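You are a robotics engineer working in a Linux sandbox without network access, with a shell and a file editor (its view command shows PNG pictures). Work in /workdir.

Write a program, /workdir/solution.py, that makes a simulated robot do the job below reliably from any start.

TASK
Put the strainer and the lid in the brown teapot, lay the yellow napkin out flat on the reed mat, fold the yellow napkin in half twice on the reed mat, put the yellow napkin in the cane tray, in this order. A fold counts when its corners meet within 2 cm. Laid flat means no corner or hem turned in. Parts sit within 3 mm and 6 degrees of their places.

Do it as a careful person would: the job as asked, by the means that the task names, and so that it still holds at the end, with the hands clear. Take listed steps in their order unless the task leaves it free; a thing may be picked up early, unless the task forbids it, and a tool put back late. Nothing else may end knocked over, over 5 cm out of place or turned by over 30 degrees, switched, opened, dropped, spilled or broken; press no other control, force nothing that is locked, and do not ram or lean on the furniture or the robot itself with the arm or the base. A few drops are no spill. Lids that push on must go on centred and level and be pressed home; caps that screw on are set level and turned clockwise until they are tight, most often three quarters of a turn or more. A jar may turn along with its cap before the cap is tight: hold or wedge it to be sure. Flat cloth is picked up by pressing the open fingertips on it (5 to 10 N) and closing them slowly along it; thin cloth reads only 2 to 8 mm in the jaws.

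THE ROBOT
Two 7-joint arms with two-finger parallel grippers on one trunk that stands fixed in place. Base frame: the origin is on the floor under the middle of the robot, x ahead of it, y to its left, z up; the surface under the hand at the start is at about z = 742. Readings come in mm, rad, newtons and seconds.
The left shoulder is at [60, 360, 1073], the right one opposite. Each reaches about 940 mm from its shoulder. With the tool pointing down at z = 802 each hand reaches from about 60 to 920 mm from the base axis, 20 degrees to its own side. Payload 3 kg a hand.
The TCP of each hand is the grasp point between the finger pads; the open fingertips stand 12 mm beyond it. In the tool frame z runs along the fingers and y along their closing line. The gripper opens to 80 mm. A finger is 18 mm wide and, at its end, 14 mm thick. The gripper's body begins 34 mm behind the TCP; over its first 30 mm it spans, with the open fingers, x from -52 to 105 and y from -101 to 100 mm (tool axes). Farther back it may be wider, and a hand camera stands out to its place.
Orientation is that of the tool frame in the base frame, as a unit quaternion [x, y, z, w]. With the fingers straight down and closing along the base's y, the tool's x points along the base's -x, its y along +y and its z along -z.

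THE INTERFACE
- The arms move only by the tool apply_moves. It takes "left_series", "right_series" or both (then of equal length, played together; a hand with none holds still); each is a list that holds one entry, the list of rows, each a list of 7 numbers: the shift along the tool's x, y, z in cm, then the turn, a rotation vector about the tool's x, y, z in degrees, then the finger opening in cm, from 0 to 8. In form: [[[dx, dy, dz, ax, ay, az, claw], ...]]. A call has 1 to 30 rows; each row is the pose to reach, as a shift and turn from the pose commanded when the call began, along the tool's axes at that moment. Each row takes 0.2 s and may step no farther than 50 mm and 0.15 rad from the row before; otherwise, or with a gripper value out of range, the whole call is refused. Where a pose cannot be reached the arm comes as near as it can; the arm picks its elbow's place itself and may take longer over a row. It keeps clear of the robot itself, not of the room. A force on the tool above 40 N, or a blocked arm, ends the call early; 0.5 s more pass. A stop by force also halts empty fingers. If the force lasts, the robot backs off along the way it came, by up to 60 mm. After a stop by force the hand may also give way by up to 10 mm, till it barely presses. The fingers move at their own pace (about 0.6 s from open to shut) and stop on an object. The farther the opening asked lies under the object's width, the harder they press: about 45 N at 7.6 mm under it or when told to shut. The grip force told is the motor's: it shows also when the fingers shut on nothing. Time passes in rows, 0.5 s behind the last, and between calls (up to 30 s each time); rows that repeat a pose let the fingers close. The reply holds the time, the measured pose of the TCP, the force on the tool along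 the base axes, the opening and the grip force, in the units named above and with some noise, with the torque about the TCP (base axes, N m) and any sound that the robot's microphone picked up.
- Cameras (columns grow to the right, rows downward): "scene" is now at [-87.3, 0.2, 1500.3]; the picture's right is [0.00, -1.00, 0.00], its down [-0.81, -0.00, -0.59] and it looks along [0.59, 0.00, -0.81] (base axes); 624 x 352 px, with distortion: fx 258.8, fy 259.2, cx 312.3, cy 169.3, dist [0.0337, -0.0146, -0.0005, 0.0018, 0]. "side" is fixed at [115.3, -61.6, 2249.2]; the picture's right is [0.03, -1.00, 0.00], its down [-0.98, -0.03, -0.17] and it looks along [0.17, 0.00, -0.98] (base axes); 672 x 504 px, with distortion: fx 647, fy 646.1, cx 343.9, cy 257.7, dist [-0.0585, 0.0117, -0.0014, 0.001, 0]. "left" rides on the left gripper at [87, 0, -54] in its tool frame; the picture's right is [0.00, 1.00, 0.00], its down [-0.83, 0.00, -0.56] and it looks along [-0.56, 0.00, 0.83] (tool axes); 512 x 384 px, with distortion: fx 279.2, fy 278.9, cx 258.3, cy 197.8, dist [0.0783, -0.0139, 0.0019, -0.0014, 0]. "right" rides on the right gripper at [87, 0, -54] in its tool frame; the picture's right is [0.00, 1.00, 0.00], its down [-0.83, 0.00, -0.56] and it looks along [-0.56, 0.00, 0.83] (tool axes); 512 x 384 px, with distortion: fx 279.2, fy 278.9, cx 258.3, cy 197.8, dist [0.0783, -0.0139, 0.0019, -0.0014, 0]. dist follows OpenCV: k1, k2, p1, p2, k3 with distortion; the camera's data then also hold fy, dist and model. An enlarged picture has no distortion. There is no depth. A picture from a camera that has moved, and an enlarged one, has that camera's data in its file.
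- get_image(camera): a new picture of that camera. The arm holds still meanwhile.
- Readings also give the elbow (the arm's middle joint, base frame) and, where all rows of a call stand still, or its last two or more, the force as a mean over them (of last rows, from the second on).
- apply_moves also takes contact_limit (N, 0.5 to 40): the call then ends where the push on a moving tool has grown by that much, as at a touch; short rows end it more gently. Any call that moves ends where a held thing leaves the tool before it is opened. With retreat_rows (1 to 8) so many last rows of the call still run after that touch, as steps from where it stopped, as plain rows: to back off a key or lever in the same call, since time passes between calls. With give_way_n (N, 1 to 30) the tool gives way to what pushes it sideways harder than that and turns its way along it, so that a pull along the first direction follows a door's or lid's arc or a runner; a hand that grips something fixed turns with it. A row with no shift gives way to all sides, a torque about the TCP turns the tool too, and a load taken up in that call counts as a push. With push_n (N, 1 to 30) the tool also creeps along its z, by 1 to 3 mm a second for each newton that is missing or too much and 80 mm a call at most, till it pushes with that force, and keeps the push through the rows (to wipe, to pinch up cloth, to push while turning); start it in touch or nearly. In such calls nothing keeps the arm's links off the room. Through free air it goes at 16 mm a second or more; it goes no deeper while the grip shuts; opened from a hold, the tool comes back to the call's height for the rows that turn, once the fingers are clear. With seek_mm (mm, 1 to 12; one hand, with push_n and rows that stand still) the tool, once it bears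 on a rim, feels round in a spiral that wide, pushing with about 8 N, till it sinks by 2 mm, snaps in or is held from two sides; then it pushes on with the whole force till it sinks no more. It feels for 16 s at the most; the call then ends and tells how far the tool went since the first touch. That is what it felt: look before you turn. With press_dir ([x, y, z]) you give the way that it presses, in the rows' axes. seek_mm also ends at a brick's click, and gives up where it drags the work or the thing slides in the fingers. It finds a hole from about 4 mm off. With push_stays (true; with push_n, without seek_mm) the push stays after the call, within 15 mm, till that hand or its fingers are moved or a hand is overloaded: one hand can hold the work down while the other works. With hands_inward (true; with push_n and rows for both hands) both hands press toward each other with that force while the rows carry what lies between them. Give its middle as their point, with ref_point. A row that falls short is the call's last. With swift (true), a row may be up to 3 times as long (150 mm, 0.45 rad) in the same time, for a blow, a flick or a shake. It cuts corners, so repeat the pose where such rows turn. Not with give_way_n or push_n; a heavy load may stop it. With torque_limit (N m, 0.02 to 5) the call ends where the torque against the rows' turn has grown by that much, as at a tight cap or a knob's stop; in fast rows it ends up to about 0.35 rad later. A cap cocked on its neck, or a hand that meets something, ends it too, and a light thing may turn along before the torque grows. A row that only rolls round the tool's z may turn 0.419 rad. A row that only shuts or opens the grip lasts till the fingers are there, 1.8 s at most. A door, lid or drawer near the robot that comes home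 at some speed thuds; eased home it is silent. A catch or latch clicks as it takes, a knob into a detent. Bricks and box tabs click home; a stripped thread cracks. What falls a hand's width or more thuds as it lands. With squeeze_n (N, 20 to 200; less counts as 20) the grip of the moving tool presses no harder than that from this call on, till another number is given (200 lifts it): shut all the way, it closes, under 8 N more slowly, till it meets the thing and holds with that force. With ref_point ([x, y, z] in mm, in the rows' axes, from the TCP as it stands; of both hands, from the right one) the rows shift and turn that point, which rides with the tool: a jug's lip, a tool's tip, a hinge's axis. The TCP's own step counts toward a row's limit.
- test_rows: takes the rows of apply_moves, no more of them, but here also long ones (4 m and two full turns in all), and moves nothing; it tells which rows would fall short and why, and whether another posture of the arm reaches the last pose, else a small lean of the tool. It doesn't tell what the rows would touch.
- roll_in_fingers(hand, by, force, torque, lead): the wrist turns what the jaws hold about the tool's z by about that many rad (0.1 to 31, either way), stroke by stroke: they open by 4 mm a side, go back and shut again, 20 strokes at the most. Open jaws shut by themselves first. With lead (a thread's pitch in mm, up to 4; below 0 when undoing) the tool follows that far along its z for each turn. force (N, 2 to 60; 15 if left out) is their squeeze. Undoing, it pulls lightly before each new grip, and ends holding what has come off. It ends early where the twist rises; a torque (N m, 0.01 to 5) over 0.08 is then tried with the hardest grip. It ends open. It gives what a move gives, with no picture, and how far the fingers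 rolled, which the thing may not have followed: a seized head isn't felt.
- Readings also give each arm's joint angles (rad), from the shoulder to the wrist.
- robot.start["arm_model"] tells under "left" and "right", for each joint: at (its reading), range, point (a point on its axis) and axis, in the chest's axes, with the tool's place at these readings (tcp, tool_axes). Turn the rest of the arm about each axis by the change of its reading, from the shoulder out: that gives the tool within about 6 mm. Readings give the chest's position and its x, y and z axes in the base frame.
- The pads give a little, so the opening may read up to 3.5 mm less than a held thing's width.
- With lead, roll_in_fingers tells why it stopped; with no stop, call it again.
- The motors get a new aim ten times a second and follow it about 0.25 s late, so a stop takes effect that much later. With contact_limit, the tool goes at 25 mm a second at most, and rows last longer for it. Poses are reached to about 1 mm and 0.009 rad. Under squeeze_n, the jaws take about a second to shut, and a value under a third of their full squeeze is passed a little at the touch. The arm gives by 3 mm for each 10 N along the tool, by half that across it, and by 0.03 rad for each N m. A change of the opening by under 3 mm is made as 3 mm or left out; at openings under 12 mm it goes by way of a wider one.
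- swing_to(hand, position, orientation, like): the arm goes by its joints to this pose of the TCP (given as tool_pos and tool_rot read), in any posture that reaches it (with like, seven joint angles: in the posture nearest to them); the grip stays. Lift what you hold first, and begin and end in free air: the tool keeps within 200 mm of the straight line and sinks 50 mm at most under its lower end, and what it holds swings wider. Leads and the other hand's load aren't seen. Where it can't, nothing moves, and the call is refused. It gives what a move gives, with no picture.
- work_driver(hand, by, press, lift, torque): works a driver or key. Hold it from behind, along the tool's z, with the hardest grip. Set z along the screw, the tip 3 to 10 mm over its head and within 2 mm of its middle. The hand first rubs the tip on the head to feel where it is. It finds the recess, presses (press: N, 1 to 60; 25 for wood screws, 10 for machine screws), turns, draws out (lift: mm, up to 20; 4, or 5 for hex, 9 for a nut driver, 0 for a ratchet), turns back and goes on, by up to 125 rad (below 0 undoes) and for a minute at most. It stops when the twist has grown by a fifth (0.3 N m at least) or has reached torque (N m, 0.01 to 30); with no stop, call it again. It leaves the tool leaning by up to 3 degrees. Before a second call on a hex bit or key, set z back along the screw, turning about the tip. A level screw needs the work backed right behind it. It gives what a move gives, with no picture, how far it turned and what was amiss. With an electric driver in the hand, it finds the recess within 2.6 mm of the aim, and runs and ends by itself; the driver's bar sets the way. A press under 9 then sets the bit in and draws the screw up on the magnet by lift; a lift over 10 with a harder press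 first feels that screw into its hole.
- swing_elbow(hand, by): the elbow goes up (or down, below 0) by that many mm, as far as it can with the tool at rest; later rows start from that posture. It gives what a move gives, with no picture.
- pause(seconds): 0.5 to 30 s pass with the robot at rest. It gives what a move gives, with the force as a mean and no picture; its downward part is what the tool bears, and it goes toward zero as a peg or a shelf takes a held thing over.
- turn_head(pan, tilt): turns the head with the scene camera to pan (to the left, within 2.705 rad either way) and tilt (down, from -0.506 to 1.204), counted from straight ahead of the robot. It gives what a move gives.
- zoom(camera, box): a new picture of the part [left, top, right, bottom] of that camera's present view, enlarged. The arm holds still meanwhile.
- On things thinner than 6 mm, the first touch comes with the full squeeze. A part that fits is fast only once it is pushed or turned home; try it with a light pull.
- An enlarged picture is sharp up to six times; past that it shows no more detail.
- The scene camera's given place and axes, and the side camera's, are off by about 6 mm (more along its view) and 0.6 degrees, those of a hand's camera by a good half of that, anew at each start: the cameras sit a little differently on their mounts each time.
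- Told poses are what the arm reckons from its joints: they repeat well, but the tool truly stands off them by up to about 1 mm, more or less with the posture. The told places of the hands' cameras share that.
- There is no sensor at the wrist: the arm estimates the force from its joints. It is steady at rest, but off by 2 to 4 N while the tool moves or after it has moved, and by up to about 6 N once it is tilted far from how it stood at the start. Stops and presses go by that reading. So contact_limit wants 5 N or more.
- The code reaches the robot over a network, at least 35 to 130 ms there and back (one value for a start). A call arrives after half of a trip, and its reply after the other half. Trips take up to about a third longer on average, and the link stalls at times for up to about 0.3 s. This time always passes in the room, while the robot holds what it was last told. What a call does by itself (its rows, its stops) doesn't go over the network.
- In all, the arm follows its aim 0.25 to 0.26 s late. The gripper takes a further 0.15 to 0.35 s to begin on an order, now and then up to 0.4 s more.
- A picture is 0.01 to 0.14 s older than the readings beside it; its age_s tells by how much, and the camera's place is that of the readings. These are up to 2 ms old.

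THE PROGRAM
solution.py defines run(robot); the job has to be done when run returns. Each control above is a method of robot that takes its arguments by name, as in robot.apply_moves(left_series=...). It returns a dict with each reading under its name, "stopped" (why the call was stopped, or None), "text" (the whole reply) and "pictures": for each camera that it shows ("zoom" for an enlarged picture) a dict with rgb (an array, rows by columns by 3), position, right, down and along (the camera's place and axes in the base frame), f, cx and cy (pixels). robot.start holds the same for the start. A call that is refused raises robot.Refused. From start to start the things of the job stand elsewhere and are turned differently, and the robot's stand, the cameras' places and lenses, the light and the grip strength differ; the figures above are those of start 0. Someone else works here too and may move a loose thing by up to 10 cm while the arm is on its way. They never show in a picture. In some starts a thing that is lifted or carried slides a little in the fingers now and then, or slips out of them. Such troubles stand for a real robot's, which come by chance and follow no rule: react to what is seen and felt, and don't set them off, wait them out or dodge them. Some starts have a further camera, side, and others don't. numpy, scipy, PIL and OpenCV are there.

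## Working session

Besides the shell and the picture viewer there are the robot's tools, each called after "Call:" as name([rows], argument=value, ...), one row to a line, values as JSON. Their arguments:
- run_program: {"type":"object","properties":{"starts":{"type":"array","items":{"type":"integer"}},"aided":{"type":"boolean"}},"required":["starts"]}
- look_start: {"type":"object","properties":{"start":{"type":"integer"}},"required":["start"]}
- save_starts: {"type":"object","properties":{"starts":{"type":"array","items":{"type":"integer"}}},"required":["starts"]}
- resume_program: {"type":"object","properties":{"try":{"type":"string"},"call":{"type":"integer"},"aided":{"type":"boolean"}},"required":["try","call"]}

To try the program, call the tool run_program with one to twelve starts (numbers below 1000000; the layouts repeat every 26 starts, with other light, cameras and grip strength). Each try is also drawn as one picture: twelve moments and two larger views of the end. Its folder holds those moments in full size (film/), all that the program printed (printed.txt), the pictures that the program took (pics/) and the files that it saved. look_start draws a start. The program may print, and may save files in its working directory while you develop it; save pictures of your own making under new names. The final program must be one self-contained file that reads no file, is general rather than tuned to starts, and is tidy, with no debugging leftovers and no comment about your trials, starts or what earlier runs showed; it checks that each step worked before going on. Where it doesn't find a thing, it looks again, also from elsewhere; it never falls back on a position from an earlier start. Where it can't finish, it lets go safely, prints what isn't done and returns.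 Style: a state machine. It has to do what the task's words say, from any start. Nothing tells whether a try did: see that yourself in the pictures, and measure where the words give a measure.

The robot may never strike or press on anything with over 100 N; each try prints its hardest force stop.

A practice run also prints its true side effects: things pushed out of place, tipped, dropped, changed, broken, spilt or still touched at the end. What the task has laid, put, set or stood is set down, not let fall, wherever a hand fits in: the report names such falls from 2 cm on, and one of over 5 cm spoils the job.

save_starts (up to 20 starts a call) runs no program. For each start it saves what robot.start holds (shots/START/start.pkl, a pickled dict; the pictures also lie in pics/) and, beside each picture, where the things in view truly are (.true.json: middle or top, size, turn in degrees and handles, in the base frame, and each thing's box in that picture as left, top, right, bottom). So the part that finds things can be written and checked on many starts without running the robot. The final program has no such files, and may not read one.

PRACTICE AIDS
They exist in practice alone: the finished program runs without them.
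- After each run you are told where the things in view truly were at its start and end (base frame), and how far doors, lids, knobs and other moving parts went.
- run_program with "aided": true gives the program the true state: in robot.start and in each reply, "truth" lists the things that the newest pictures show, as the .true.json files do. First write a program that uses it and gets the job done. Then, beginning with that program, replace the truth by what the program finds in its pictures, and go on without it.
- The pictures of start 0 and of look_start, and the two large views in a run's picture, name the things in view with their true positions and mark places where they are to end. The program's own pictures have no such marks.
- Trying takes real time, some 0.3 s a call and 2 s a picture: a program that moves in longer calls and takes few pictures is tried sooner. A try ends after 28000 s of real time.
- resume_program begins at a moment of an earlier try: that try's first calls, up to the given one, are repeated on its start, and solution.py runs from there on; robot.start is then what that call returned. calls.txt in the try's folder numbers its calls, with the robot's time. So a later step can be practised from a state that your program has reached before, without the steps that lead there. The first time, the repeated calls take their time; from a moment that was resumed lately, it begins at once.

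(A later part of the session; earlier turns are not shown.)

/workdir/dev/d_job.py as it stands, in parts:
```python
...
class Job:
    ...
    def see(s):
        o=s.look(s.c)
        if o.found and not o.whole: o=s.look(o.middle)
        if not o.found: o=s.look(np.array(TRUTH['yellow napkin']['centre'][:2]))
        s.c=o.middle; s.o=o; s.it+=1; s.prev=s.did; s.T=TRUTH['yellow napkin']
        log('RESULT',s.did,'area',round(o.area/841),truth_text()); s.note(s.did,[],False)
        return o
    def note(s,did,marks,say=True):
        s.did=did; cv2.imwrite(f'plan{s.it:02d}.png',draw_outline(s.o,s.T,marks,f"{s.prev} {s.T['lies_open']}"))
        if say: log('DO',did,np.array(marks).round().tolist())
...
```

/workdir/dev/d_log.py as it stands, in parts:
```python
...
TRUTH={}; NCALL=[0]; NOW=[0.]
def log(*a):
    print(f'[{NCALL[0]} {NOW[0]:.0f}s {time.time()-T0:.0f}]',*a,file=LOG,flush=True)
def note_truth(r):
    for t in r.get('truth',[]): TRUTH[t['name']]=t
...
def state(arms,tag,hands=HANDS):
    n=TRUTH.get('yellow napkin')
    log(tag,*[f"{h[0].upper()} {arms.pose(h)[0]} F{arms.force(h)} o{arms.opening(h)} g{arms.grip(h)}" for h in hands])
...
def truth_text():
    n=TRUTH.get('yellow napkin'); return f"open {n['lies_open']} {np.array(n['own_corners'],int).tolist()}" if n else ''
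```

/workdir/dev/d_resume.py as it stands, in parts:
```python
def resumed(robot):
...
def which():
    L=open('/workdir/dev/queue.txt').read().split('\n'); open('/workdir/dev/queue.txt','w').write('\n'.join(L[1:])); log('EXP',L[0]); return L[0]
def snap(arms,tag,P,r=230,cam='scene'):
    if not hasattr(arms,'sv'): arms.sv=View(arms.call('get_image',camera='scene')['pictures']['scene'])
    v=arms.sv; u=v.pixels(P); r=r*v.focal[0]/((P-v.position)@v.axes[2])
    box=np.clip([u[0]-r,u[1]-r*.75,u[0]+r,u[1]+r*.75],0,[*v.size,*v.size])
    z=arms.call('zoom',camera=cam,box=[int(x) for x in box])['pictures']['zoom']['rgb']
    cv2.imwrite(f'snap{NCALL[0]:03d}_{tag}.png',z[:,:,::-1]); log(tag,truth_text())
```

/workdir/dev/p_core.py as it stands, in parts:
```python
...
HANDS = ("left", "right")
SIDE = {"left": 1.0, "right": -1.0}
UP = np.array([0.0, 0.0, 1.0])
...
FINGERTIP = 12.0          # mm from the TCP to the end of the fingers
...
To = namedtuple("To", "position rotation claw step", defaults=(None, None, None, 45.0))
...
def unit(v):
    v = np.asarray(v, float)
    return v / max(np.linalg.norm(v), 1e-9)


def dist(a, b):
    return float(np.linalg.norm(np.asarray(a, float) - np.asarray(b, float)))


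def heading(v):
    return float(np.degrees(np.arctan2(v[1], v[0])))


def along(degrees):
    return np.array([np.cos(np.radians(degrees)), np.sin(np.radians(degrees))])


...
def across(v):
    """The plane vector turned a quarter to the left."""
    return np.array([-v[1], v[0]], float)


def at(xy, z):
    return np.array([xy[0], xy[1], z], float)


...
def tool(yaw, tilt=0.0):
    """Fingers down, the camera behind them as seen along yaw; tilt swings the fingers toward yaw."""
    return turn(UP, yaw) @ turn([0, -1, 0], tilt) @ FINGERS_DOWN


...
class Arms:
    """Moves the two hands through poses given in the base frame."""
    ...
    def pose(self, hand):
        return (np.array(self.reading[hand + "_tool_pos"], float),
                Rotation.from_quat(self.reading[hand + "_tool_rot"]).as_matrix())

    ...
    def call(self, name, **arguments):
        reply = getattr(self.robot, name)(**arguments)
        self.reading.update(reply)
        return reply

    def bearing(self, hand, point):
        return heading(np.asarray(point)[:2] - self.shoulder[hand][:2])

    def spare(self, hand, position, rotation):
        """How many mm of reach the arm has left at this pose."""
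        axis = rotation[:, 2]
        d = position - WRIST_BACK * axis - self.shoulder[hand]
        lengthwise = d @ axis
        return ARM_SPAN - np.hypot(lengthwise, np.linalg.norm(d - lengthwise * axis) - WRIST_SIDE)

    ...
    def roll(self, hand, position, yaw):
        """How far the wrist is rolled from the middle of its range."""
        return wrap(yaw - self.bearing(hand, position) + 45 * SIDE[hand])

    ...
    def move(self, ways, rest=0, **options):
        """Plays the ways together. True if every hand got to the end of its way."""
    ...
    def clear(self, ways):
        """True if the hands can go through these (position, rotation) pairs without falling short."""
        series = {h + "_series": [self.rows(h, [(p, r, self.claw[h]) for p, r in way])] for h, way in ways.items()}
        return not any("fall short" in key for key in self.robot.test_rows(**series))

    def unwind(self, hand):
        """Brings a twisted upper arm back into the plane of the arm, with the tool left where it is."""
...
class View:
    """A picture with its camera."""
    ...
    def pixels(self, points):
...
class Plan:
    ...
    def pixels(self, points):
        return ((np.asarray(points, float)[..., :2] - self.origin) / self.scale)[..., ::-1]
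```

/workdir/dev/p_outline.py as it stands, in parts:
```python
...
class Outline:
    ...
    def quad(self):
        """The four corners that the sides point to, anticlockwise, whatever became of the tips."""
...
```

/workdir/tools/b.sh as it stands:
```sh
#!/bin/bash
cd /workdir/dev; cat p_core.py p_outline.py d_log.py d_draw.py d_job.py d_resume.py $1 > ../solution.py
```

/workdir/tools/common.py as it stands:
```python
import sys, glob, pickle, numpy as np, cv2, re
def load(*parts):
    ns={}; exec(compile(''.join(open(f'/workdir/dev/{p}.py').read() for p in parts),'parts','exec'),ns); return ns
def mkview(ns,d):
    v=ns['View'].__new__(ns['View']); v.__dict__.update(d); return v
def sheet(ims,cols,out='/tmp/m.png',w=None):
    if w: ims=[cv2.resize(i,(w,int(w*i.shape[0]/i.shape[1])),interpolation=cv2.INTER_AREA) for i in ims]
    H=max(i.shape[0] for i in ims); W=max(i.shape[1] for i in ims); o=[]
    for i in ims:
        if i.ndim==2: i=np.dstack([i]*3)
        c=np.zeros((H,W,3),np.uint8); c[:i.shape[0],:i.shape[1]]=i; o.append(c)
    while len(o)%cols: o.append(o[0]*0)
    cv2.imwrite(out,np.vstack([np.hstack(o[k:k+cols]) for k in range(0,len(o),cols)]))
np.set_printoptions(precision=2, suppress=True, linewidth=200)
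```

View /tmp/m.png

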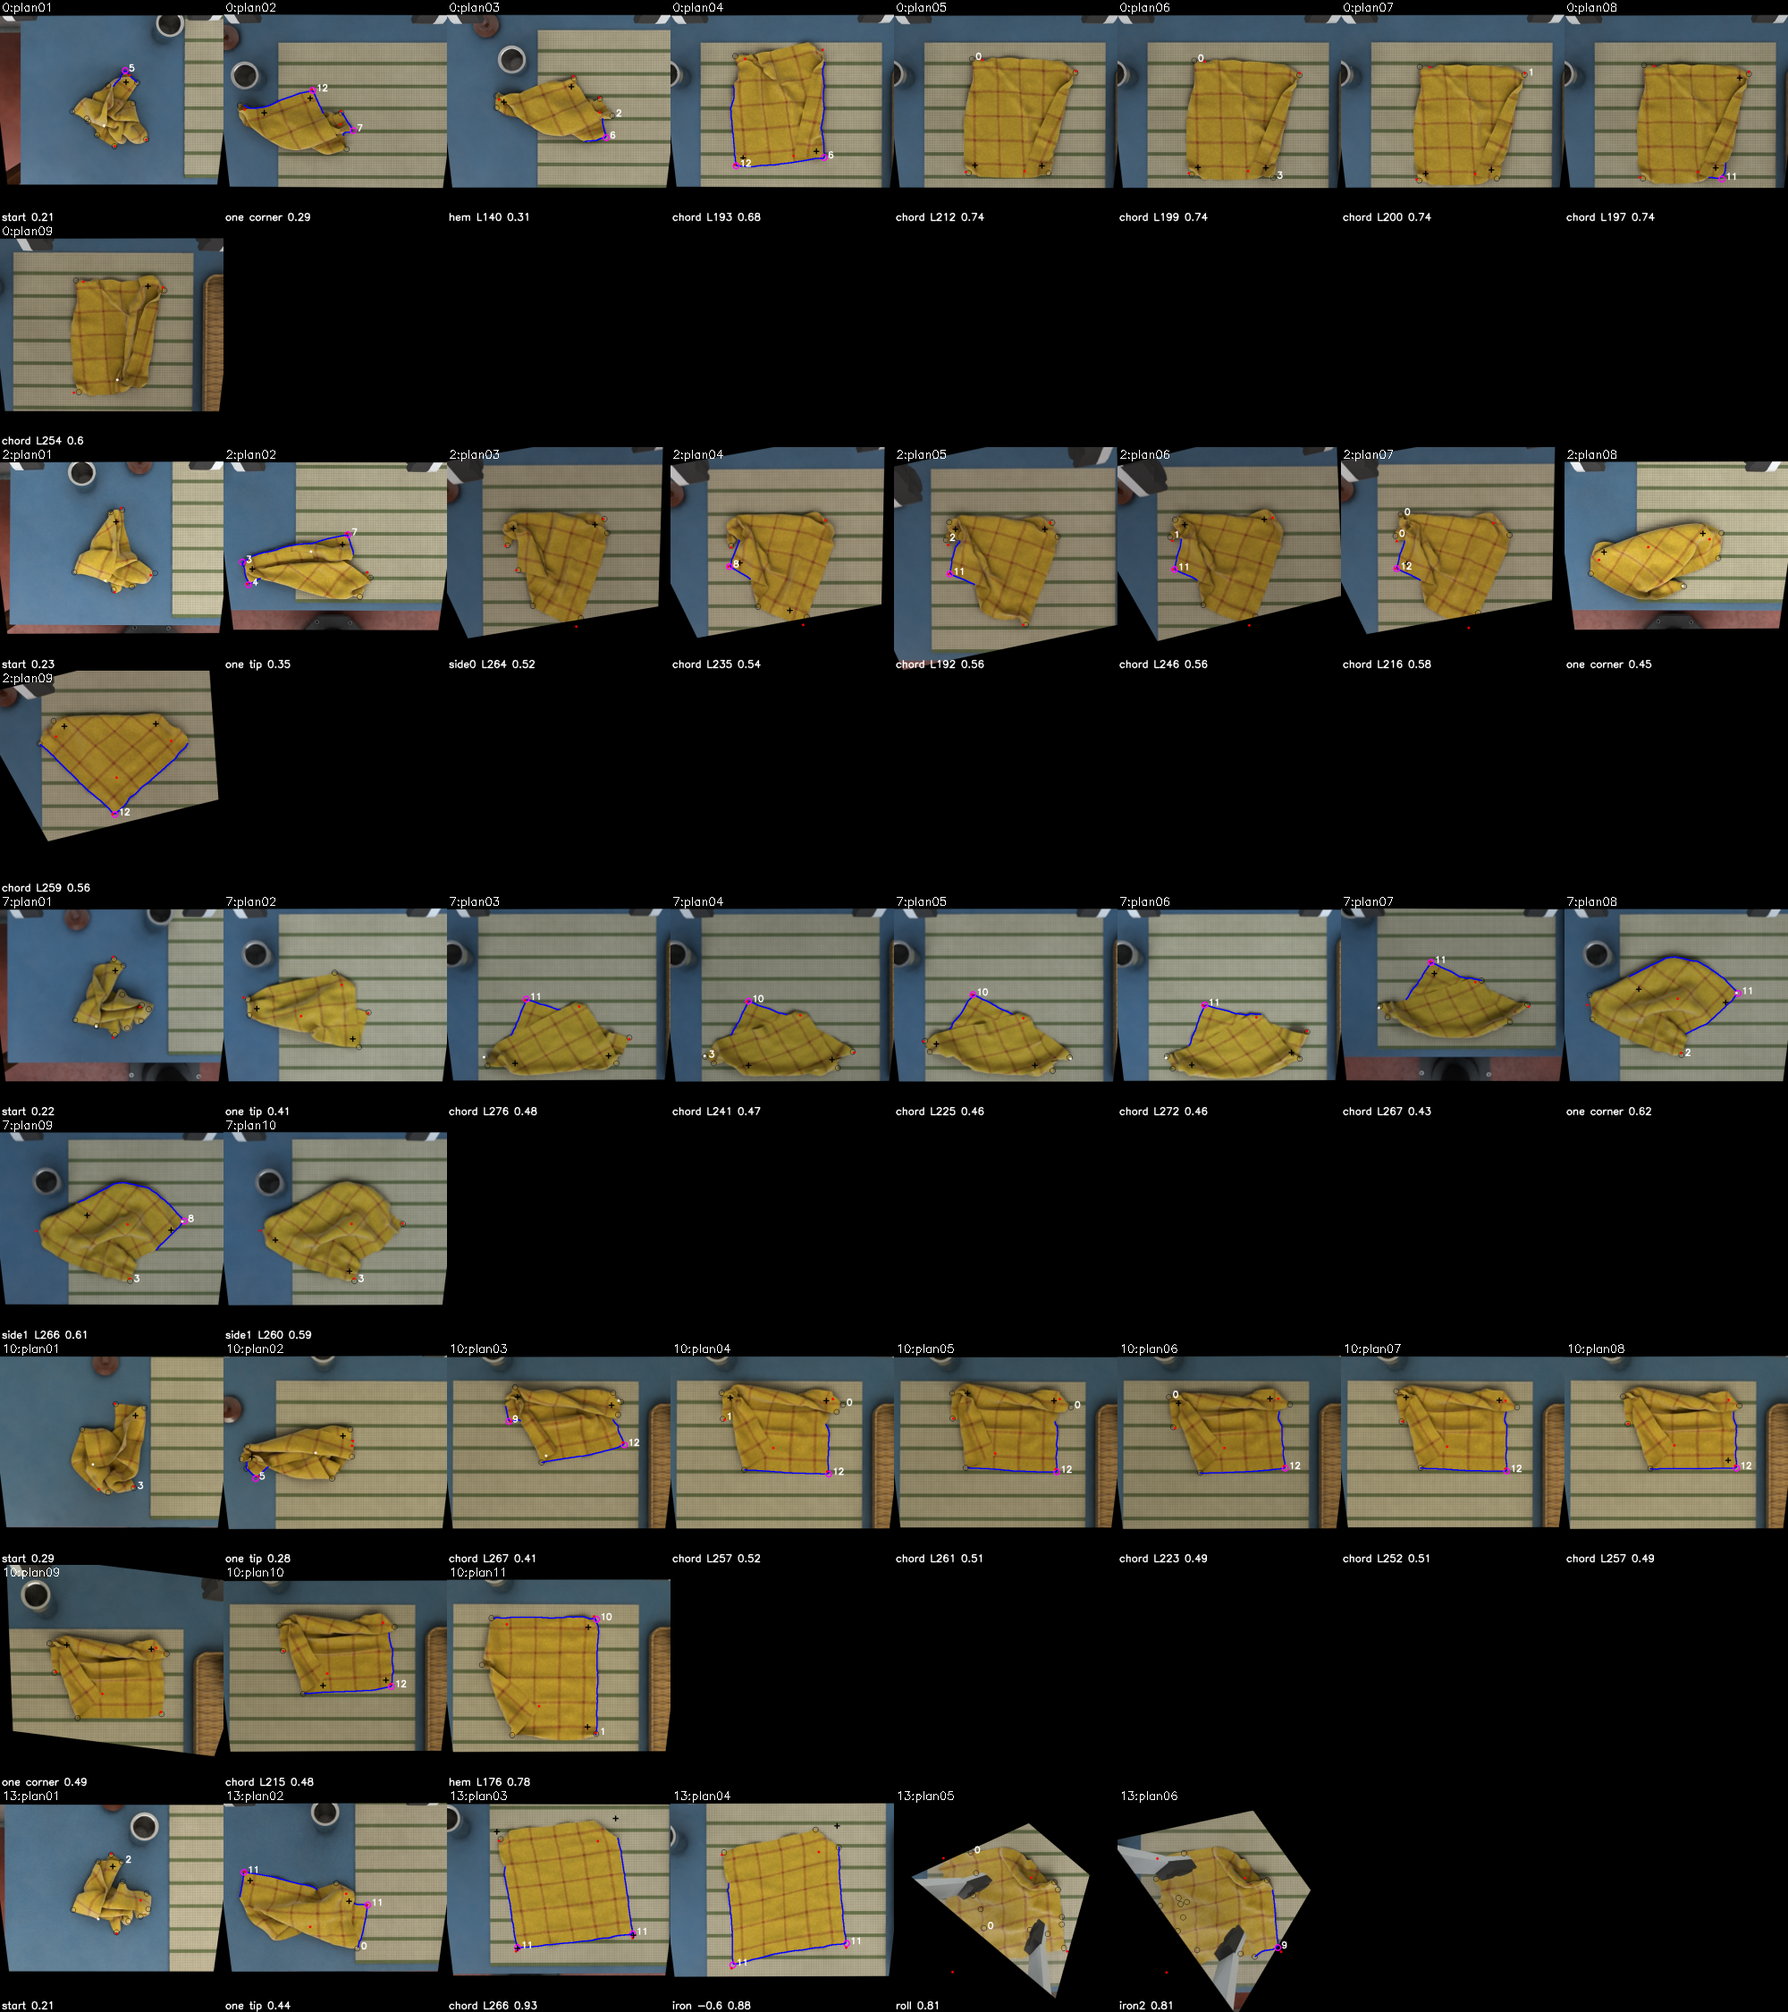

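```bash
cd /workdir/dev; sed -n 55,60p ../runs/014_start19/calls.txt; grep -E 'TEXT|STOP|DO' ../runs/009_start13/log.txt | cut -c1-330 | tail -14 | head -8; cat > x5.py <<'EOF'
def pair(m,hd,span,tilt,z):
    return {h:(at(m+SIDE[h]*along(hd)*span/2,z),tool(hd+90+SIDE[h]*90,tilt)) for h in HANDS}
def fold(j,m,hd,span,tilt,w,F,hd2,dr,centre,layers):
    arms=j.arms; lift=FINGERTIP*np.cos(np.radians(tilt))+9*np.sin(np.radians(tilt)); z=MAT+1.5*layers+lift
    def go(*stops,claw=None,**o):
        W={h:[] for h in HANDS}
        for (mm,a,sp,zz,step) in stops:
            for h,(p,R) in pair(mm,a,sp,tilt,zz).items(): W[h].append(To(p,R,claw,step))
        return arms.move(W,**o)
    go((m,hd,340,z+110,45),(m,hd,span,z+35,35),(m,hd,span,z+3,14),claw=w); t=NOW[0]
    d=[np.sin(np.radians(tilt)),0,np.cos(np.radians(tilt))]; R=arms.aim['left'][1]; d=(R.T@-UP).tolist()
    arms.move({h:[To()]*5+[To(claw=c) for c in np.linspace(w,0,int(w/6)+1)[1:]]+[To(),To()] for h in HANDS},push_n=F,press_dir=d); state(arms,f'pressed {NOW[0]-t:.1f}')
    go((m,hd,span,z+2,3),(m,hd,span,z+2,3),(m,hd,span,z+22,8),claw=0,rest=2); state(arms,'lifted'); log(truth_text())
    L=145-w/2+2; top=MAT+lift+L; d=-across(along(hd2))*dr; end=centre+d*(L/2); 
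    prof=[(0,25),(40,12),(130,-6),(190,-28),(235,-62),(262,-L+25),(275,-L+8)]; x0=end-d*prof[-1][0]
    n=int(abs(hd2-hd)/8)+1
    go((m,hd,span,top+25,25),*[(m+(x0-m)*f,hd+(hd2-hd)*f,span,top+25,35) for f in np.linspace(0,1,n+1)[1:]],rest=1); snap(arms,'hang',at(x0,820))
    go(*[(x0+d*s,hd2,span,top+dz,35 if s<260 else 15) for s,dz in prof[1:]]); log('laid',truth_text())
    go((end,hd2,span,top-L+8,10),(end,hd2,span,top-L+8,10),(end,hd2,span,top-L+60,20),(end,hd2,340,top,45),claw=24)
    j.c=centre; return end,d
def run(robot):
    j=Job(resumed(robot)); j.layers=0; a=eval(which()); arms=j.arms
    o=j.see(); Q=o.quad(); Q=np.roll(Q,-int(np.argmin(Q@[1,1])),0)
    l,r=(Q[2]+Q[3])/2,(Q[0]+Q[1])/2; centre=np.clip([560,0],j.mat-50,j.mat+50); j.note('fold1',[l,r])
    fold(j,(l+r)/2,heading(l-r),dist(l,r)-46,0,44,5,a['h1'],a['dir'],centre,1); o=j.see()
    box=cv2.boxPoints(cv2.minAreaRect(o.edge.astype(np.float32))).astype(float); m=box.mean(0)
    sides=sorted([box[1]-box[0],box[2]-box[1]],key=np.linalg.norm); hd=heading(sides[0])%180; span=np.linalg.norm(sides[0])-40; log('box',m,hd,span,np.linalg.norm(sides[1]))
    arms.move({h:[To(p,R)] for h,(p,R) in pair(m,hd,340,15,880).items()}); ok=[]
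    for h2 in (hd,90,(hd+90)/2):
      for t in (5,10,15,20,25,30):
        if arms.clear({h:[pair(m,h2,340,t,880)[h],pair(m,h2,span,t,760)[h]] for h in HANDS}): ok.append((h2,t)); break
    log(ok); j.note('fold2',[m])
    fold(j,m,hd,span,ok[0][1]+3,70,14,90,1,centre,2); j.see()
EOF
../tools/b.sh x5.py
printf "dict(h1=35,dir=-1)\n" > queue.txt; cp queue.txt /tmp/q; cd ..; python tools/fake.py 19 '/workdir/runs/014_start19/look014.pkl'; tail -1 /tmp/fake_start19/log.txt; cp /tmp/q dev/queue.txt
```

```text
55 116.5 s apply_moves
56 120.3 s apply_moves
57 124.3 s apply_moves
58 124.5 s zoom
59 128.9 s apply_moves
60 129.9 s apply_moves
[28 61s 205]    STOP apply_moves stopped in row 15 (right hand): the force on the tool passed its limit at 40 N (the readings are from after the stop); the commanded pose is now the m
[30 65s 214]    STOP apply_moves stopped in row 9 (left hand): the arm was blocked (arm near the other arm); the commanded pose is now the measured one
[30 65s 214]    TEXT ['left hand out of reach, approached as far as the arm can: row 9 (row 9: the arm would meet the other arm; short by 9.0 mm and 0.07 rad)', 'right hand out of reach, approached as far as the arm can: row 9 (row 9: the arm would meet the other arm; short by 12.0 mm and 0.052 rad)']
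[36 79s 245] DO roll [[832.0, -369.0]]
[39 90s 267]    TEXT ['right hand out of reach, approached as far as the arm can: row 10 (row 10: the arm would meet the other arm; short by 13.0 mm and 0.0 rad)']
[40 91s 271]    TEXT ['left hand out of reach, approached as far as the arm can: row 2 (row 2: the arm would meet the other arm; short by 12.0 mm and 0.0 rad)']
[41 92s 274]    TEXT ['left hand out of reach, approached as far as the arm can: row 1 (row 1: the arm would meet the other arm; short by 4.0 mm and 0.0 rad)']
[42 94s 281]    TEXT ['left hand out of reach, approached as far as the arm can: row 3 (row 3: the arm would meet the other arm; short by 20.0 mm and 0.017 rad)', 'right hand out of reach, approached as far as the arm can: row 3 (row 3: the arm would meet the other arm; short by 8.0 mm and 0.07 rad)']
[27 55s 0] RESULT fold2 area 98 open 0.27 [[310, 309, 741], [348, 226, 741], [507, 197, 741], [362, 329, 777]]
```

Call:
resume_program(try="014_start19", call=57, aided=true)

```text
start 19: the program ran to its end; ended at 199 s after 30 calls; force stops 0; side effects: none; picture: runs/015_start19/film.png
truly, at the start (base frame, mm): teapot strainer middle [642.0, 240.0, 768.0], turned 169.0 degrees; brown teapot lid middle [660.0, 365.0, 756.0], turned 9.0 degrees; yellow napkin middle [391.0, 274.0, 759.0], its own corners [[310.0, 309.0, 741.0], [348.0, 226.0, 741.0], [507.0, 197.0, 741.0], [362.0, 329.0, 777.0]], 27% lying open; reed mat top [465.0, -70.0, 742.0], turned 0.0 degrees; tea tray top [447.0, -420.0, 745.0], turned -90.0 degrees; brown teapot middle [570.0, -420.0, 785.0], turned -90.0 degrees
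truly, at the end (base frame, mm): teapot strainer middle [642.0, 240.0, 768.0], turned 169.0 degrees; brown teapot lid middle [660.0, 365.0, 756.0], turned 9.0 degrees; yellow napkin middle [532.0, -18.0, 748.0], its own corners [[464.0, -89.0, 745.0], [478.0, -95.0, 743.0], [465.0, -87.0, 743.0], [463.0, -72.0, 746.0]], 25% lying open; reed mat top [465.0, -70.0, 742.0], turned 0.0 degrees; tea tray top [447.0, -420.0, 745.0], turned -90.0 degrees; brown teapot middle [570.0, -420.0, 785.0], turned -90.0 degrees; cane tray middle [447.0, -420.0, 751.0], turned -90.0 degrees
```

```bash
cd /workdir; cut -c1-250 runs/015_start19/log.txt; python tools/ex.py 5 400 015
```

```text
[0 0s 62] EXP dict(h1=35,dir=-1)
[2 127s 64] RESULT start area 98 open 0.96 [[345, -159, 744], [634, -157, 743], [637, 129, 743], [355, 121, 746]]
[2 127s 64] DO fold1 [[497.0, 125.0], [491.0, -162.0]]
[4 137s 89] pressed 5.4 L [497.6 101.3 755.2] F[ 1.2 -0.1  5.2] o2.0 g27.0 R [ 492.1 -138.6  755.8] F[1.  0.1 3.5] o1.7 g26.0
[5 139s 96] lifted L [496.6 102.8 775.6] F[2.1 0.8 0.4] o2.0 g27.6 R [ 491.3 -139.9  775.2] F[ 0.1  0.4 -2. ] o1.7 g25.9
[5 139s 96] open 0.86 [[362, -161, 744], [618, -159, 743], [623, 130, 744], [372, 122, 746]]
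[6 144s 118]    TEXT ['left hand out of reach, approached as far as the arm can: row 20 (row 20: the arm is stretched; short by 26.0 mm and 0.07 rad)']
[8 144s 121] hang open 0.09 [[512, -270, 757], [522, -262, 756], [747, -88, 758], [732, -98, 759]]
[9 147s 140] laid open 0.49 [[432, -155, 743], [444, -156, 743], [678, 14, 744], [667, 10, 743]]
[12 155s 154] RESULT fold1 area 50 open 0.5 [[432, -155, 743], [444, -156, 743], [678, 14, 744], [667, 10, 743]]
[12 155s 154] box [517.8 -19.8] 126.21064732419683 106.4131402028815 300.0609712616393
[14 159s 159]    TEST False left hand would fall short: row 2 (row 2: the arm would meet the other arm; short by 22.0 mm and 0.0 rad; another posture of the arm reaches the last pose)
[15 159s 160]    TEST False left hand would fall short: row 2 (row 2: the arm would meet the other arm; short by 14.0 mm and 0.0 rad; another posture of the arm reaches the last pose)
[16 159s 160]    TEST True every row is in reach
[17 159s 161]    TEST True every row is in reach
[18 159s 162]    TEST True every row is in reach
[18 159s 162] [(126.21064732419683, 15), (90, 5), (108.10532366209841, 5)]
[18 159s 162] DO fold2 [[518.0, -20.0]]
[20 172s 208] pressed 9.4 L [487.3  23.4 757.3] F[ 1.6  2.7 14. ] o6.4 g7.3 R [550.7 -63.2 758.2] F[-0.8 -0.9 13.5] o8.7 g11.7
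[21 174s 220] lifted L [485.3  23.3 775. ] F[ 2.   1.3 -1.1] o2.9 g29.7 R [547.6 -62.9 773.6] F[-0.5 -0.5 -1.4] o8.4 g10.4
[21 174s 220] open 0.39 [[453, -135, 743], [465, -135, 743], [653, -5, 746], [642, -6, 743]]
[23 179s 249] hang open 0.08 [[287, -78, 752], [289, -88, 767], [310, -81, 751], [306, -69, 754]]
[24 185s 292] laid open 0.2 [[457, -82, 745], [471, -89, 743], [460, -81, 743], [458, -65, 746]]
[26 193s 311]    TEXT ['left hand out of reach, approached as far as the arm can: row 18 (row 18: joint 1 at its end (1 is at the shoulder); short by 13.0 mm and 0.07 rad)']
[27 198s 316]    SWING left 4.5s [ 2.9 -1.1 -1.6  1.3 -0.8  1.8  0.9] [ 0.6  0.5 -0.   1.4  0.1  1.6  0.4]
[29 199s 320] RESULT fold2 area 24 open 0.25 [[464, -89, 745], [478, -95, 743], [465, -87, 743], [463, -72, 746]]
```

View /tmp/m.png

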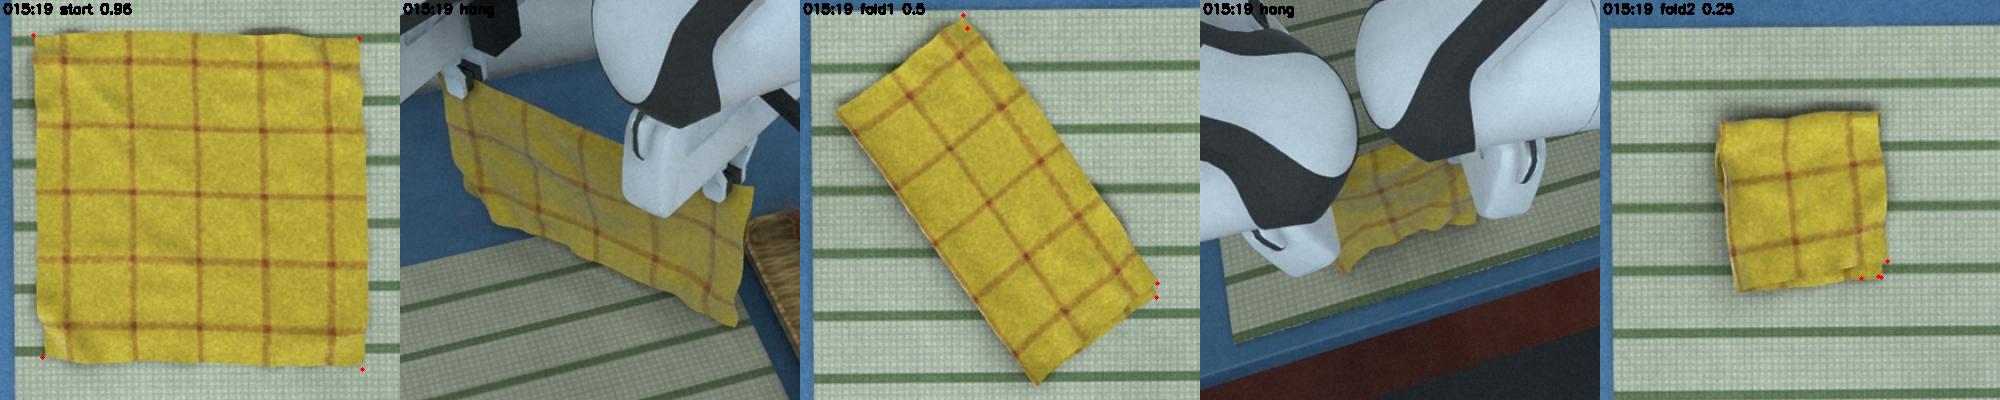

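```bash
cd /workdir; python - <<'EOF'
import json,glob
d=json.load(open(glob.glob('/workdir/shots/0/pics/*scene*.true.json')[0]))
for t in (d if isinstance(d,list) else d['things']): print(t)
print({k:v for k,v in d.items() if k!='things'} if isinstance(d,dict) else '')
rows=[]
for s in range(26):
  T={}
  for f in glob.glob(f'/workdir/shots/{s}/pics/*.true.json'):
    d=json.load(open(f))
    for t in (d if isinstance(d,list) else d['things']): T[t['name']]=t
  g=lambda n:[int(x) for x in (T[n].get('top') or T[n].get('centre'))[:2]] if n in T else None
  print(s,'mat',g('reed mat'),'str',g('teapot strainer'),'lid',g('brown teapot lid'),'nap',g('yellow napkin'),'pot',g('brown teapot'),T.get('brown teapot',{}).get('yaw'),T['teapot strainer']['size'],T['brown teapot lid']['size'])
EOF
ls pics runs/003_start0 runs/003_start0/pics; cat dev/e1.py | head -30
```

```text
{'name': 'teapot strainer', 'centre': [595.0, 253.0, 768.0], 'size': [59.0, 59.0, 57.0], 'yaw': -26.0, 'tilt': 0, 'foot_top_z': [740.0, 797.0], 'box': [237, 127, 254, 147]}
{'name': 'brown teapot lid', 'centre': [694.0, 322.0, 756.0], 'size': [60.0, 60.0, 33.0], 'yaw': -24.0, 'tilt': 0, 'foot_top_z': [740.0, 773.0], 'box': [227, 118, 242, 129]}
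{'name': 'yellow napkin', 'centre': [403.0, 375.0, 759.0], 'corners': [[407.0, 470.0, 741.0], [319.0, 367.0, 741.0], [335.0, 291.0, 741.0], [505.0, 345.0, 752.0]], 'top_z': 813.0, 'own_corners': [[319.0, 367.0, 741.0], [335.0, 291.0, 741.0], [491.0, 331.0, 741.0], [369.0, 393.0, 760.0]], 'lies_open': 0.21, 'box': [176, 158, 226, 206]}
{'name': 'reed mat', 'top': [465.0, -20.0, 742.0], 'size': [440.0, 440.0], 'yaw': 0.0}
{'name': 'tea tray', 'top': [447.0, -370.0, 745.0], 'size': [206.0, 346.0], 'yaw': -90.0}
{'name': 'brown teapot', 'centre': [570.0, -370.0, 785.0], 'size': [180.0, 106.0, 80.0], 'yaw': -90.0, 'tilt': 0, 'foot_top_z': [745.0, 825.0], 'box': [391, 125, 441, 154]}
{'name': 'cane tray', 'centre': [447.0, -370.0, 751.0], 'size': [220.0, 360.0, 22.0], 'yaw': -90.0, 'tilt': 0, 'foot_top_z': [740.0, 762.0], 'box': [381, 132, 469, 221]}
{'time_s': 0.0}
0 mat [465, -20] str [595, 253] lid [694, 322] nap [403, 375] pot [570, -370] -90.0 [59.0, 59.0, 57.0] [60.0, 60.0, 33.0]
1 mat [465, -20] str [743, 131] lid [642, 342] nap [364, 312] pot [570, -370] -90.0 [59.0, 59.0, 57.0] [60.0, 60.0, 33.0]
2 mat [715, -120] str [825, 313] lid [873, 181] nap [636, 244] pot None None [59.0, 59.0, 57.0] [60.0, 60.0, 33.0]
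3 mat [615, -120] str [745, 172] lid [713, 301] nap [530, 237] pot [720, -470] -90.0 [59.0, 59.0, 57.0] [60.0, 60.0, 33.0]
4 mat [515, -20] str [833, 142] lid [658, 359] nap [462, 347] pot None None [59.0, 59.0, 57.0] [60.0, 60.0, 33.0]
5 mat [515, 80] str [739, 324] lid [672, 449] nap [452, 451] pot [620, -270] -90.0 [59.0, 59.0, 57.0] [60.0, 60.0, 33.0]
6 mat [615, -120] str [755, 181] lid [745, 355] nap [556, 238] pot [720, -470] -90.0 [59.0, 59.0, 57.0] [60.0, 60.0, 33.0]
7 mat [565, -20] str [672, 234] lid [681, 424] nap [468, 339] pot None None [59.0, 59.0, 57.0] [60.0, 60.0, 33.0]
8 mat [615, -220] str [732, 92] lid [740, 213] nap [536, 123] pot [720, -570] -90.0 [59.0, 59.0, 57.0] [60.0, 60.0, 33.0]
9 mat [565, -70] str [791, 246] lid [676, 387] nap [511, 308] pot None None [59.0, 59.0, 57.0] [60.0, 60.0, 33.0]
10 mat [515, 30] str [781, 136] lid [664, 358] nap [449, 343] pot [620, -320] -90.0 [59.0, 59.0, 57.0] [60.0, 60.0, 33.0]
11 mat [615, -120] str [730, 142] lid [897, 165] nap [552, 264] pot [720, -470] -90.0 [59.0, 59.0, 57.0] [60.0, 60.0, 33.0]
12 mat [565, 80] str [683, 409] lid [635, 519] nap [462, 452] pot [670, -270] -90.0 [59.0, 59.0, 57.0] [60.0, 60.0, 33.0]
13 mat [665, -270] str [784, 21] lid [871, 86] nap [630, 91] pot [770, -620] -90.0 [59.0, 59.0, 57.0] [60.0, 60.0, 33.0]
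14 mat [615, -20] str [752, 294] lid [891, 312] nap [546, 314] pot [720, -370] -90.0 [59.0, 59.0, 57.0] [60.0, 60.0, 33.0]
15 mat [615, 30] str [894, 250] lid [786, 396] nap [539, 369] pot [720, -320] -90.0 [59.0, 59.0, 57.0] [60.0, 60.0, 33.0]
16 mat [465, -70] str [662, 177] lid [601, 382] nap [404, 242] pot [570, -420] -90.0 [59.0, 59.0, 57.0] [60.0, 60.0, 33.0]
17 mat [615, -120] str [840, 156] lid [722, 272] nap [511, 239] pot None None [59.0, 59.0, 57.0] [60.0, 60.0, 33.0]
18 mat [565, -120] str [759, 250] lid [660, 250] nap [458, 217] pot [670, -470] -90.0 [59.0, 59.0, 57.0] [60.0, 60.0, 33.0]
19 mat [465, -70] str [642, 240] lid [660, 365] nap [391, 274] pot [570, -420] -90.0 [59.0, 59.0, 57.0] [60.0, 60.0, 33.0]
20 mat [465, -170] str [611, 85] lid [685, 240] nap [364, 175] pot [570, -520] -90.0 [59.0, 59.0, 57.0] [60.0, 60.0, 33.0]
21 mat [465, -70] str [659, 201] lid [637, 369] nap [389, 237] pot [570, -420] -90.0 [59.0, 59.0, 57.0] [60.0, 60.0, 33.0]
22 mat [515, -20] str [776, 140] lid [624, 402] nap [420, 311] pot [620, -370] -90.0 [59.0, 59.0, 57.0] [60.0, 60.0, 33.0]
23 mat [565, -170] str [726, 97] lid [822, 150] nap [517, 185] pot [670, -520] -90.0 [59.0, 59.0, 57.0] [60.0, 60.0, 33.0]
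24 mat [565, -170] str [760, 86] lid [712, 182] nap [495, 138] pot [670, -520] -90.0 [59.0, 59.0, 57.0] [60.0, 60.0, 33.0]
25 mat [665, -270] str [794, 28] lid [895, 57] nap [602, 105] pot None None [59.0, 59.0, 57.0] [60.0, 60.0, 33.0]
pics:

runs/003_start0:
calls.txt
film
film.png
pics
printed.txt
solution.py

runs/003_start0/pics:
000_left.json
000_left.png
000_right.json
000_right.png
000_scene.json
000_scene.png
000_side.json
000_side.png
002_left.json
002_left.png
003_zoom.json
003_zoom.png
004_right.json
004_right.png
005_zoom.json
005_zoom.png
007_left.json
007_left.png
008_zoom.json
008_zoom.png
009_zoom.json
009_zoom.png
017_scene.json
017_scene.png
018_zoom.json
018_zoom.png
024_left.json
024_left.png
025_zoom.json
025_zoom.png
def run(robot):
    g=Rig(robot); T=time.time()
    print(os.getcwd(), robot.start['truth'])
    nap=np.array(truth(robot.start,'yellow napkin')['centre']); st=np.array(truth(robot.start,'teapot strainer')['centre']); lid=np.array(truth(robot.start,'brown teapot lid')['centre']); pot=np.array(truth(robot.start,'brown teapot')['centre'])
    r=g.go(left=(nap+[0,0,250],tool(0,-20)), right=(pot+[0,0,150],tool(0,-10)))
    print(r['text'], list(r['pictures']), time.time()-T)
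    p=g.img('left'); print(time.time()-T, g.last['text'])
    z=zoom_at(g,'left',p,nap,130); print({k:(v if k!='rgb' else v.shape) for k,v in z.items()}, time.time()-T, g.last['text'])
    p=g.img('right'); zoom_at(g,'right',p,pot,80)
    g.go(left=(st+[-120,0,100],tool(0,10)))
    p=g.img('left'); zoom_at(g,'left',p,st,50); zoom_at(g,'left',p,lid,40)
    g.go(left=(nap+[0,0,150],tool(0,0),50))
    print(time.time()-T)
    r=g.go(left=([nap[0],nap[1],750],), contact_limit=6); print(r['text'],time.time()-T)
    r=g.go(left=(None,None,0),hold=4); print(r['text'],time.time()-T)
    r=g.go(left=([500,150,1120],), right=([600,-400,1100],tool(0,0))); print(r['text'],time.time()-T)
    p=g.img('scene'); print(truth(g.last,'yellow napkin'))
    zoom_at(g,'scene',p,[500,150,980],200)
    r=g.go(left=([350,150,900],)); r=g.go(left=[([450,0,790],),([620,-100,770],)]); print(time.time()-T)
    r=g.go(left=(None,None,80),hold=3); 
    g.go(left=([450,0,1050],tool(0,-20)))
    p=g.img('left'); print(truth(g.last,'yellow napkin'),time.time()-T)
    zoom_at(g,'left',p,truth(g.last,'yellow napkin')['centre'],170)
    r=robot.test_rows(left_series=[[[-50,0,0,0,0,0,8]]]); print({k:v for k,v in r.items() if k!='pictures'})
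```

```bash
cd /workdir/dev; cat > t1.py <<'EOF'
MAT=742.
def C(n): t=TRUTH[n]; return np.array(t.get('centre') or t['top'])
def tt(*names): return [(TRUTH[n]['centre'],TRUTH[n]['tilt'],TRUTH[n]['foot_top_z']) for n in names if n in TRUTH]
def shot(arms,h,tag,P=None,r=50):
    rep=arms.call('get_image',camera=h); pic=rep['pictures'][h]; d=dict(pic=pic,tag=tag)
    if h!='scene': d['pose']=arms.pose(h)
    if P is not None:
        v=View(pic); u=v.pixels(P); r=r*v.focal[0]/((P-v.position)@v.axes[2])
        box=np.clip([u[0]-r*4/3,u[1]-r,u[0]+r*4/3,u[1]+r],0,[*v.size,*v.size])
        if box[2]-box[0]>10 and box[3]-box[1]>10:
            d['zoom']=arms.call('zoom',camera=h,box=[int(x) for x in box])['pictures']['zoom']; cv2.imwrite(f'snap{NCALL[0]:03d}_{tag}.png',d['zoom']['rgb'][:,:,::-1])
    else: cv2.imwrite(f'snap{NCALL[0]:03d}_{tag}.png',pic['rgb'][:,:,::-1])
    d['truth']=dict(TRUTH); pickle.dump(d,open(f'shot{NCALL[0]:03d}_{tag}.pkl','wb'))
PARK={'left':To(at([560,470],960),tool(-30),80),'right':To(at([470,-640],960),tool(30),80)}
def over(arms,h,c,yaw,z=1170):
    R=tool(yaw,-24); p=at(c,z)-R@[87,0,-54]; return To(p,R,80)
def run(robot):
    note_truth(robot.start); arms=Arms(robot); mat=C('reed mat')[:2]; S,L,P='teapot strainer','brown teapot lid','brown teapot'
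    arms.move({'left':[To(at([480,620],1000),tool(0))],'right':[To(at([420,-680],1000),tool(0))]}); shot(arms,'scene','scene')
    shot(arms,'scene','scenezoom',at(mat+[60,50],742),420)
    c=np.clip(mat,[450,-150],[620,100])
    for h in HANDS:
        k='right' if h=='left' else 'left'
        ok=arms.move({h:[over(arms,h,c+[0,SIDE[h]*70],0)],k:[PARK[k]]}); arms.unwind(h); shot(arms,h,'matA'+h)
        ok2=arms.move({h:[over(arms,h,c+[60,-SIDE[h]*10],-SIDE[h]*165,1130)]}); shot(arms,h,'matB'+h); log('calib',h,ok,ok2)
        arms.move({h:[PARK[h] if h=='left' else over(arms,h,mat+[-10,-350],0,1100)]}); arms.unwind(h)
    shot(arms,'right','tray'); pot=C(P)
    arms.move({'right':[To(at(pot,900),tool(0))]}); shot(arms,'right','pot',at(pot,815),60)
    spot=np.clip([580,0],mat-150,mat+150)
    for name,zg,w in ((S,799.,80),(L,772.,44)):
        q=C(name)[:2]; h='left'; b=arms.bearing(h,q)
        t=next((t for t in range(0,41,2) if arms.spare(h,at(q,zg),tool(b,t))>=-4),40); yaw=b if t==0 else b-180; R=tool(yaw,-t); log(name,q,'tilt',t)
        g=at(q,zg)
        if t: g=at(q,zg-6)-R[:,2]*(6 if name==S else 7)+R[:,0]*(0 if name==S else 4*t/40)
        arms.move({'right':[PARK['right']],h:[To(g-R[:,2]*75+[0,0,50],R,w),To(g-R[:,2]*75)]}); shot(arms,h,'pick'+name[-3:],C(name),50)
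        ok=arms.move({h:[To(g-R[:,2]*20),To(g,step=12)]}); state(arms,f'at {ok}',[h]); arms.move({h:[To(claw=0),To()]},squeeze_n=25); state(arms,'shut',[h]); log(tt(name))
        up=np.array([0,0,14.]); e=g+at(spot-q,2)
        arms.move({h:[To(g+up+at(unit(spot-q)*6,0),step=10)]}); shot(arms,h,'held'+name[-3:]); log(tt(name))
        other=[C(n) for n in (S,L) if n!=name and C(n)[2]<790]; nap=C('yellow napkin')
        hi=np.array([0,0,70.])
        arms.move({h:[To(g+hi+at(unit(spot-q)*25,0)),To(e+hi),To(e+[0,0,8],step=25)]}); log(tt(name))
        arms.move({h:[To(e-[0,0,4],step=4)]},contact_limit=5); state(arms,'put',[h]); log('dz',arms.pose(h)[0][2]-e[2],tt(name))
        arms.move({h:[To(claw=w),To(),To(e-R[:,2]*60),To(e+[0,60,140])]}); log(tt(name)); h='right'; q=C(name)[:2]; R=tool(0); g=at(q,zg+2)
        arms.move({'left':[PARK['left']],h:[To(g+[0,0,120],R,w),To(g+[0,0,75])]}); arms.unwind(h); shot(arms,h,'mat'+name[-3:],C(name),50)
        arms.move({h:[To(g+[0,0,20]),To(g,step=12),To(claw=0),To()]},squeeze_n=25); state(arms,'shut',[h])
        pot=C(P)[:2]; off=np.array([(0,0),(2.5,0),(0,4),(-4,3)][START%4]); zb=825+zg+2-742
        arms.move({h:[To(at(q,zb+30)),To(at(pot+[35,0],970))]}); shot(arms,h,'potwith'+name[-3:],at(pot,825),60); shot(arms,h,'inhand'+name[-3:],arms.pose(h)[0]-[0,0,18],45)
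        arms.move({h:[To(at(pot+off,zb+25)),To(at(pot+off,zb+6),step=15)]}); shot(arms,h,'above'+name[-3:],at(pot,835),60); log('off',off,tt(name,P))
        arms.move({h:[To(at(pot+off,zb-62),step=10)]},contact_limit=6); state(arms,'touch',[h]); log('sunk',zb-arms.pose(h)[0][2],tt(name,P))
        r=arms.call('apply_moves',right_series=[[[0,0,0,0,0,0,0]]*3],push_n=8,seek_mm=6); arms.aim[h]=arms.pose(h); log(r['text'][:600].replace('\n',' | ')); state(arms,'seek',[h]); log('sunk',zb-arms.pose(h)[0][2],tt(name,P))
        arms.move({h:[To(claw=w),To(),To(at(pot,910),step=25)]}); shot(arms,h,'done'+name[-3:],at(pot,830),60); log('END',tt(name,P))
EOF
cat p_core.py d_log.py t1.py > ../solution.py; cd ..; python tools/fake.py 0 '/workdir/runs/014_start19/look014.pkl'; tail -2 /tmp/fake_start0/log.txt
```

```text
[64 87s 0] sunk 62.0 [([694.0, 322.0, 756.0], 0, [740.0, 773.0]), ([570.0, -370.0, 785.0], 0, [745.0, 825.0])]
[66 89s 0] END [([694.0, 322.0, 756.0], 0, [740.0, 773.0]), ([570.0, -370.0, 785.0], 0, [745.0, 825.0])]
```

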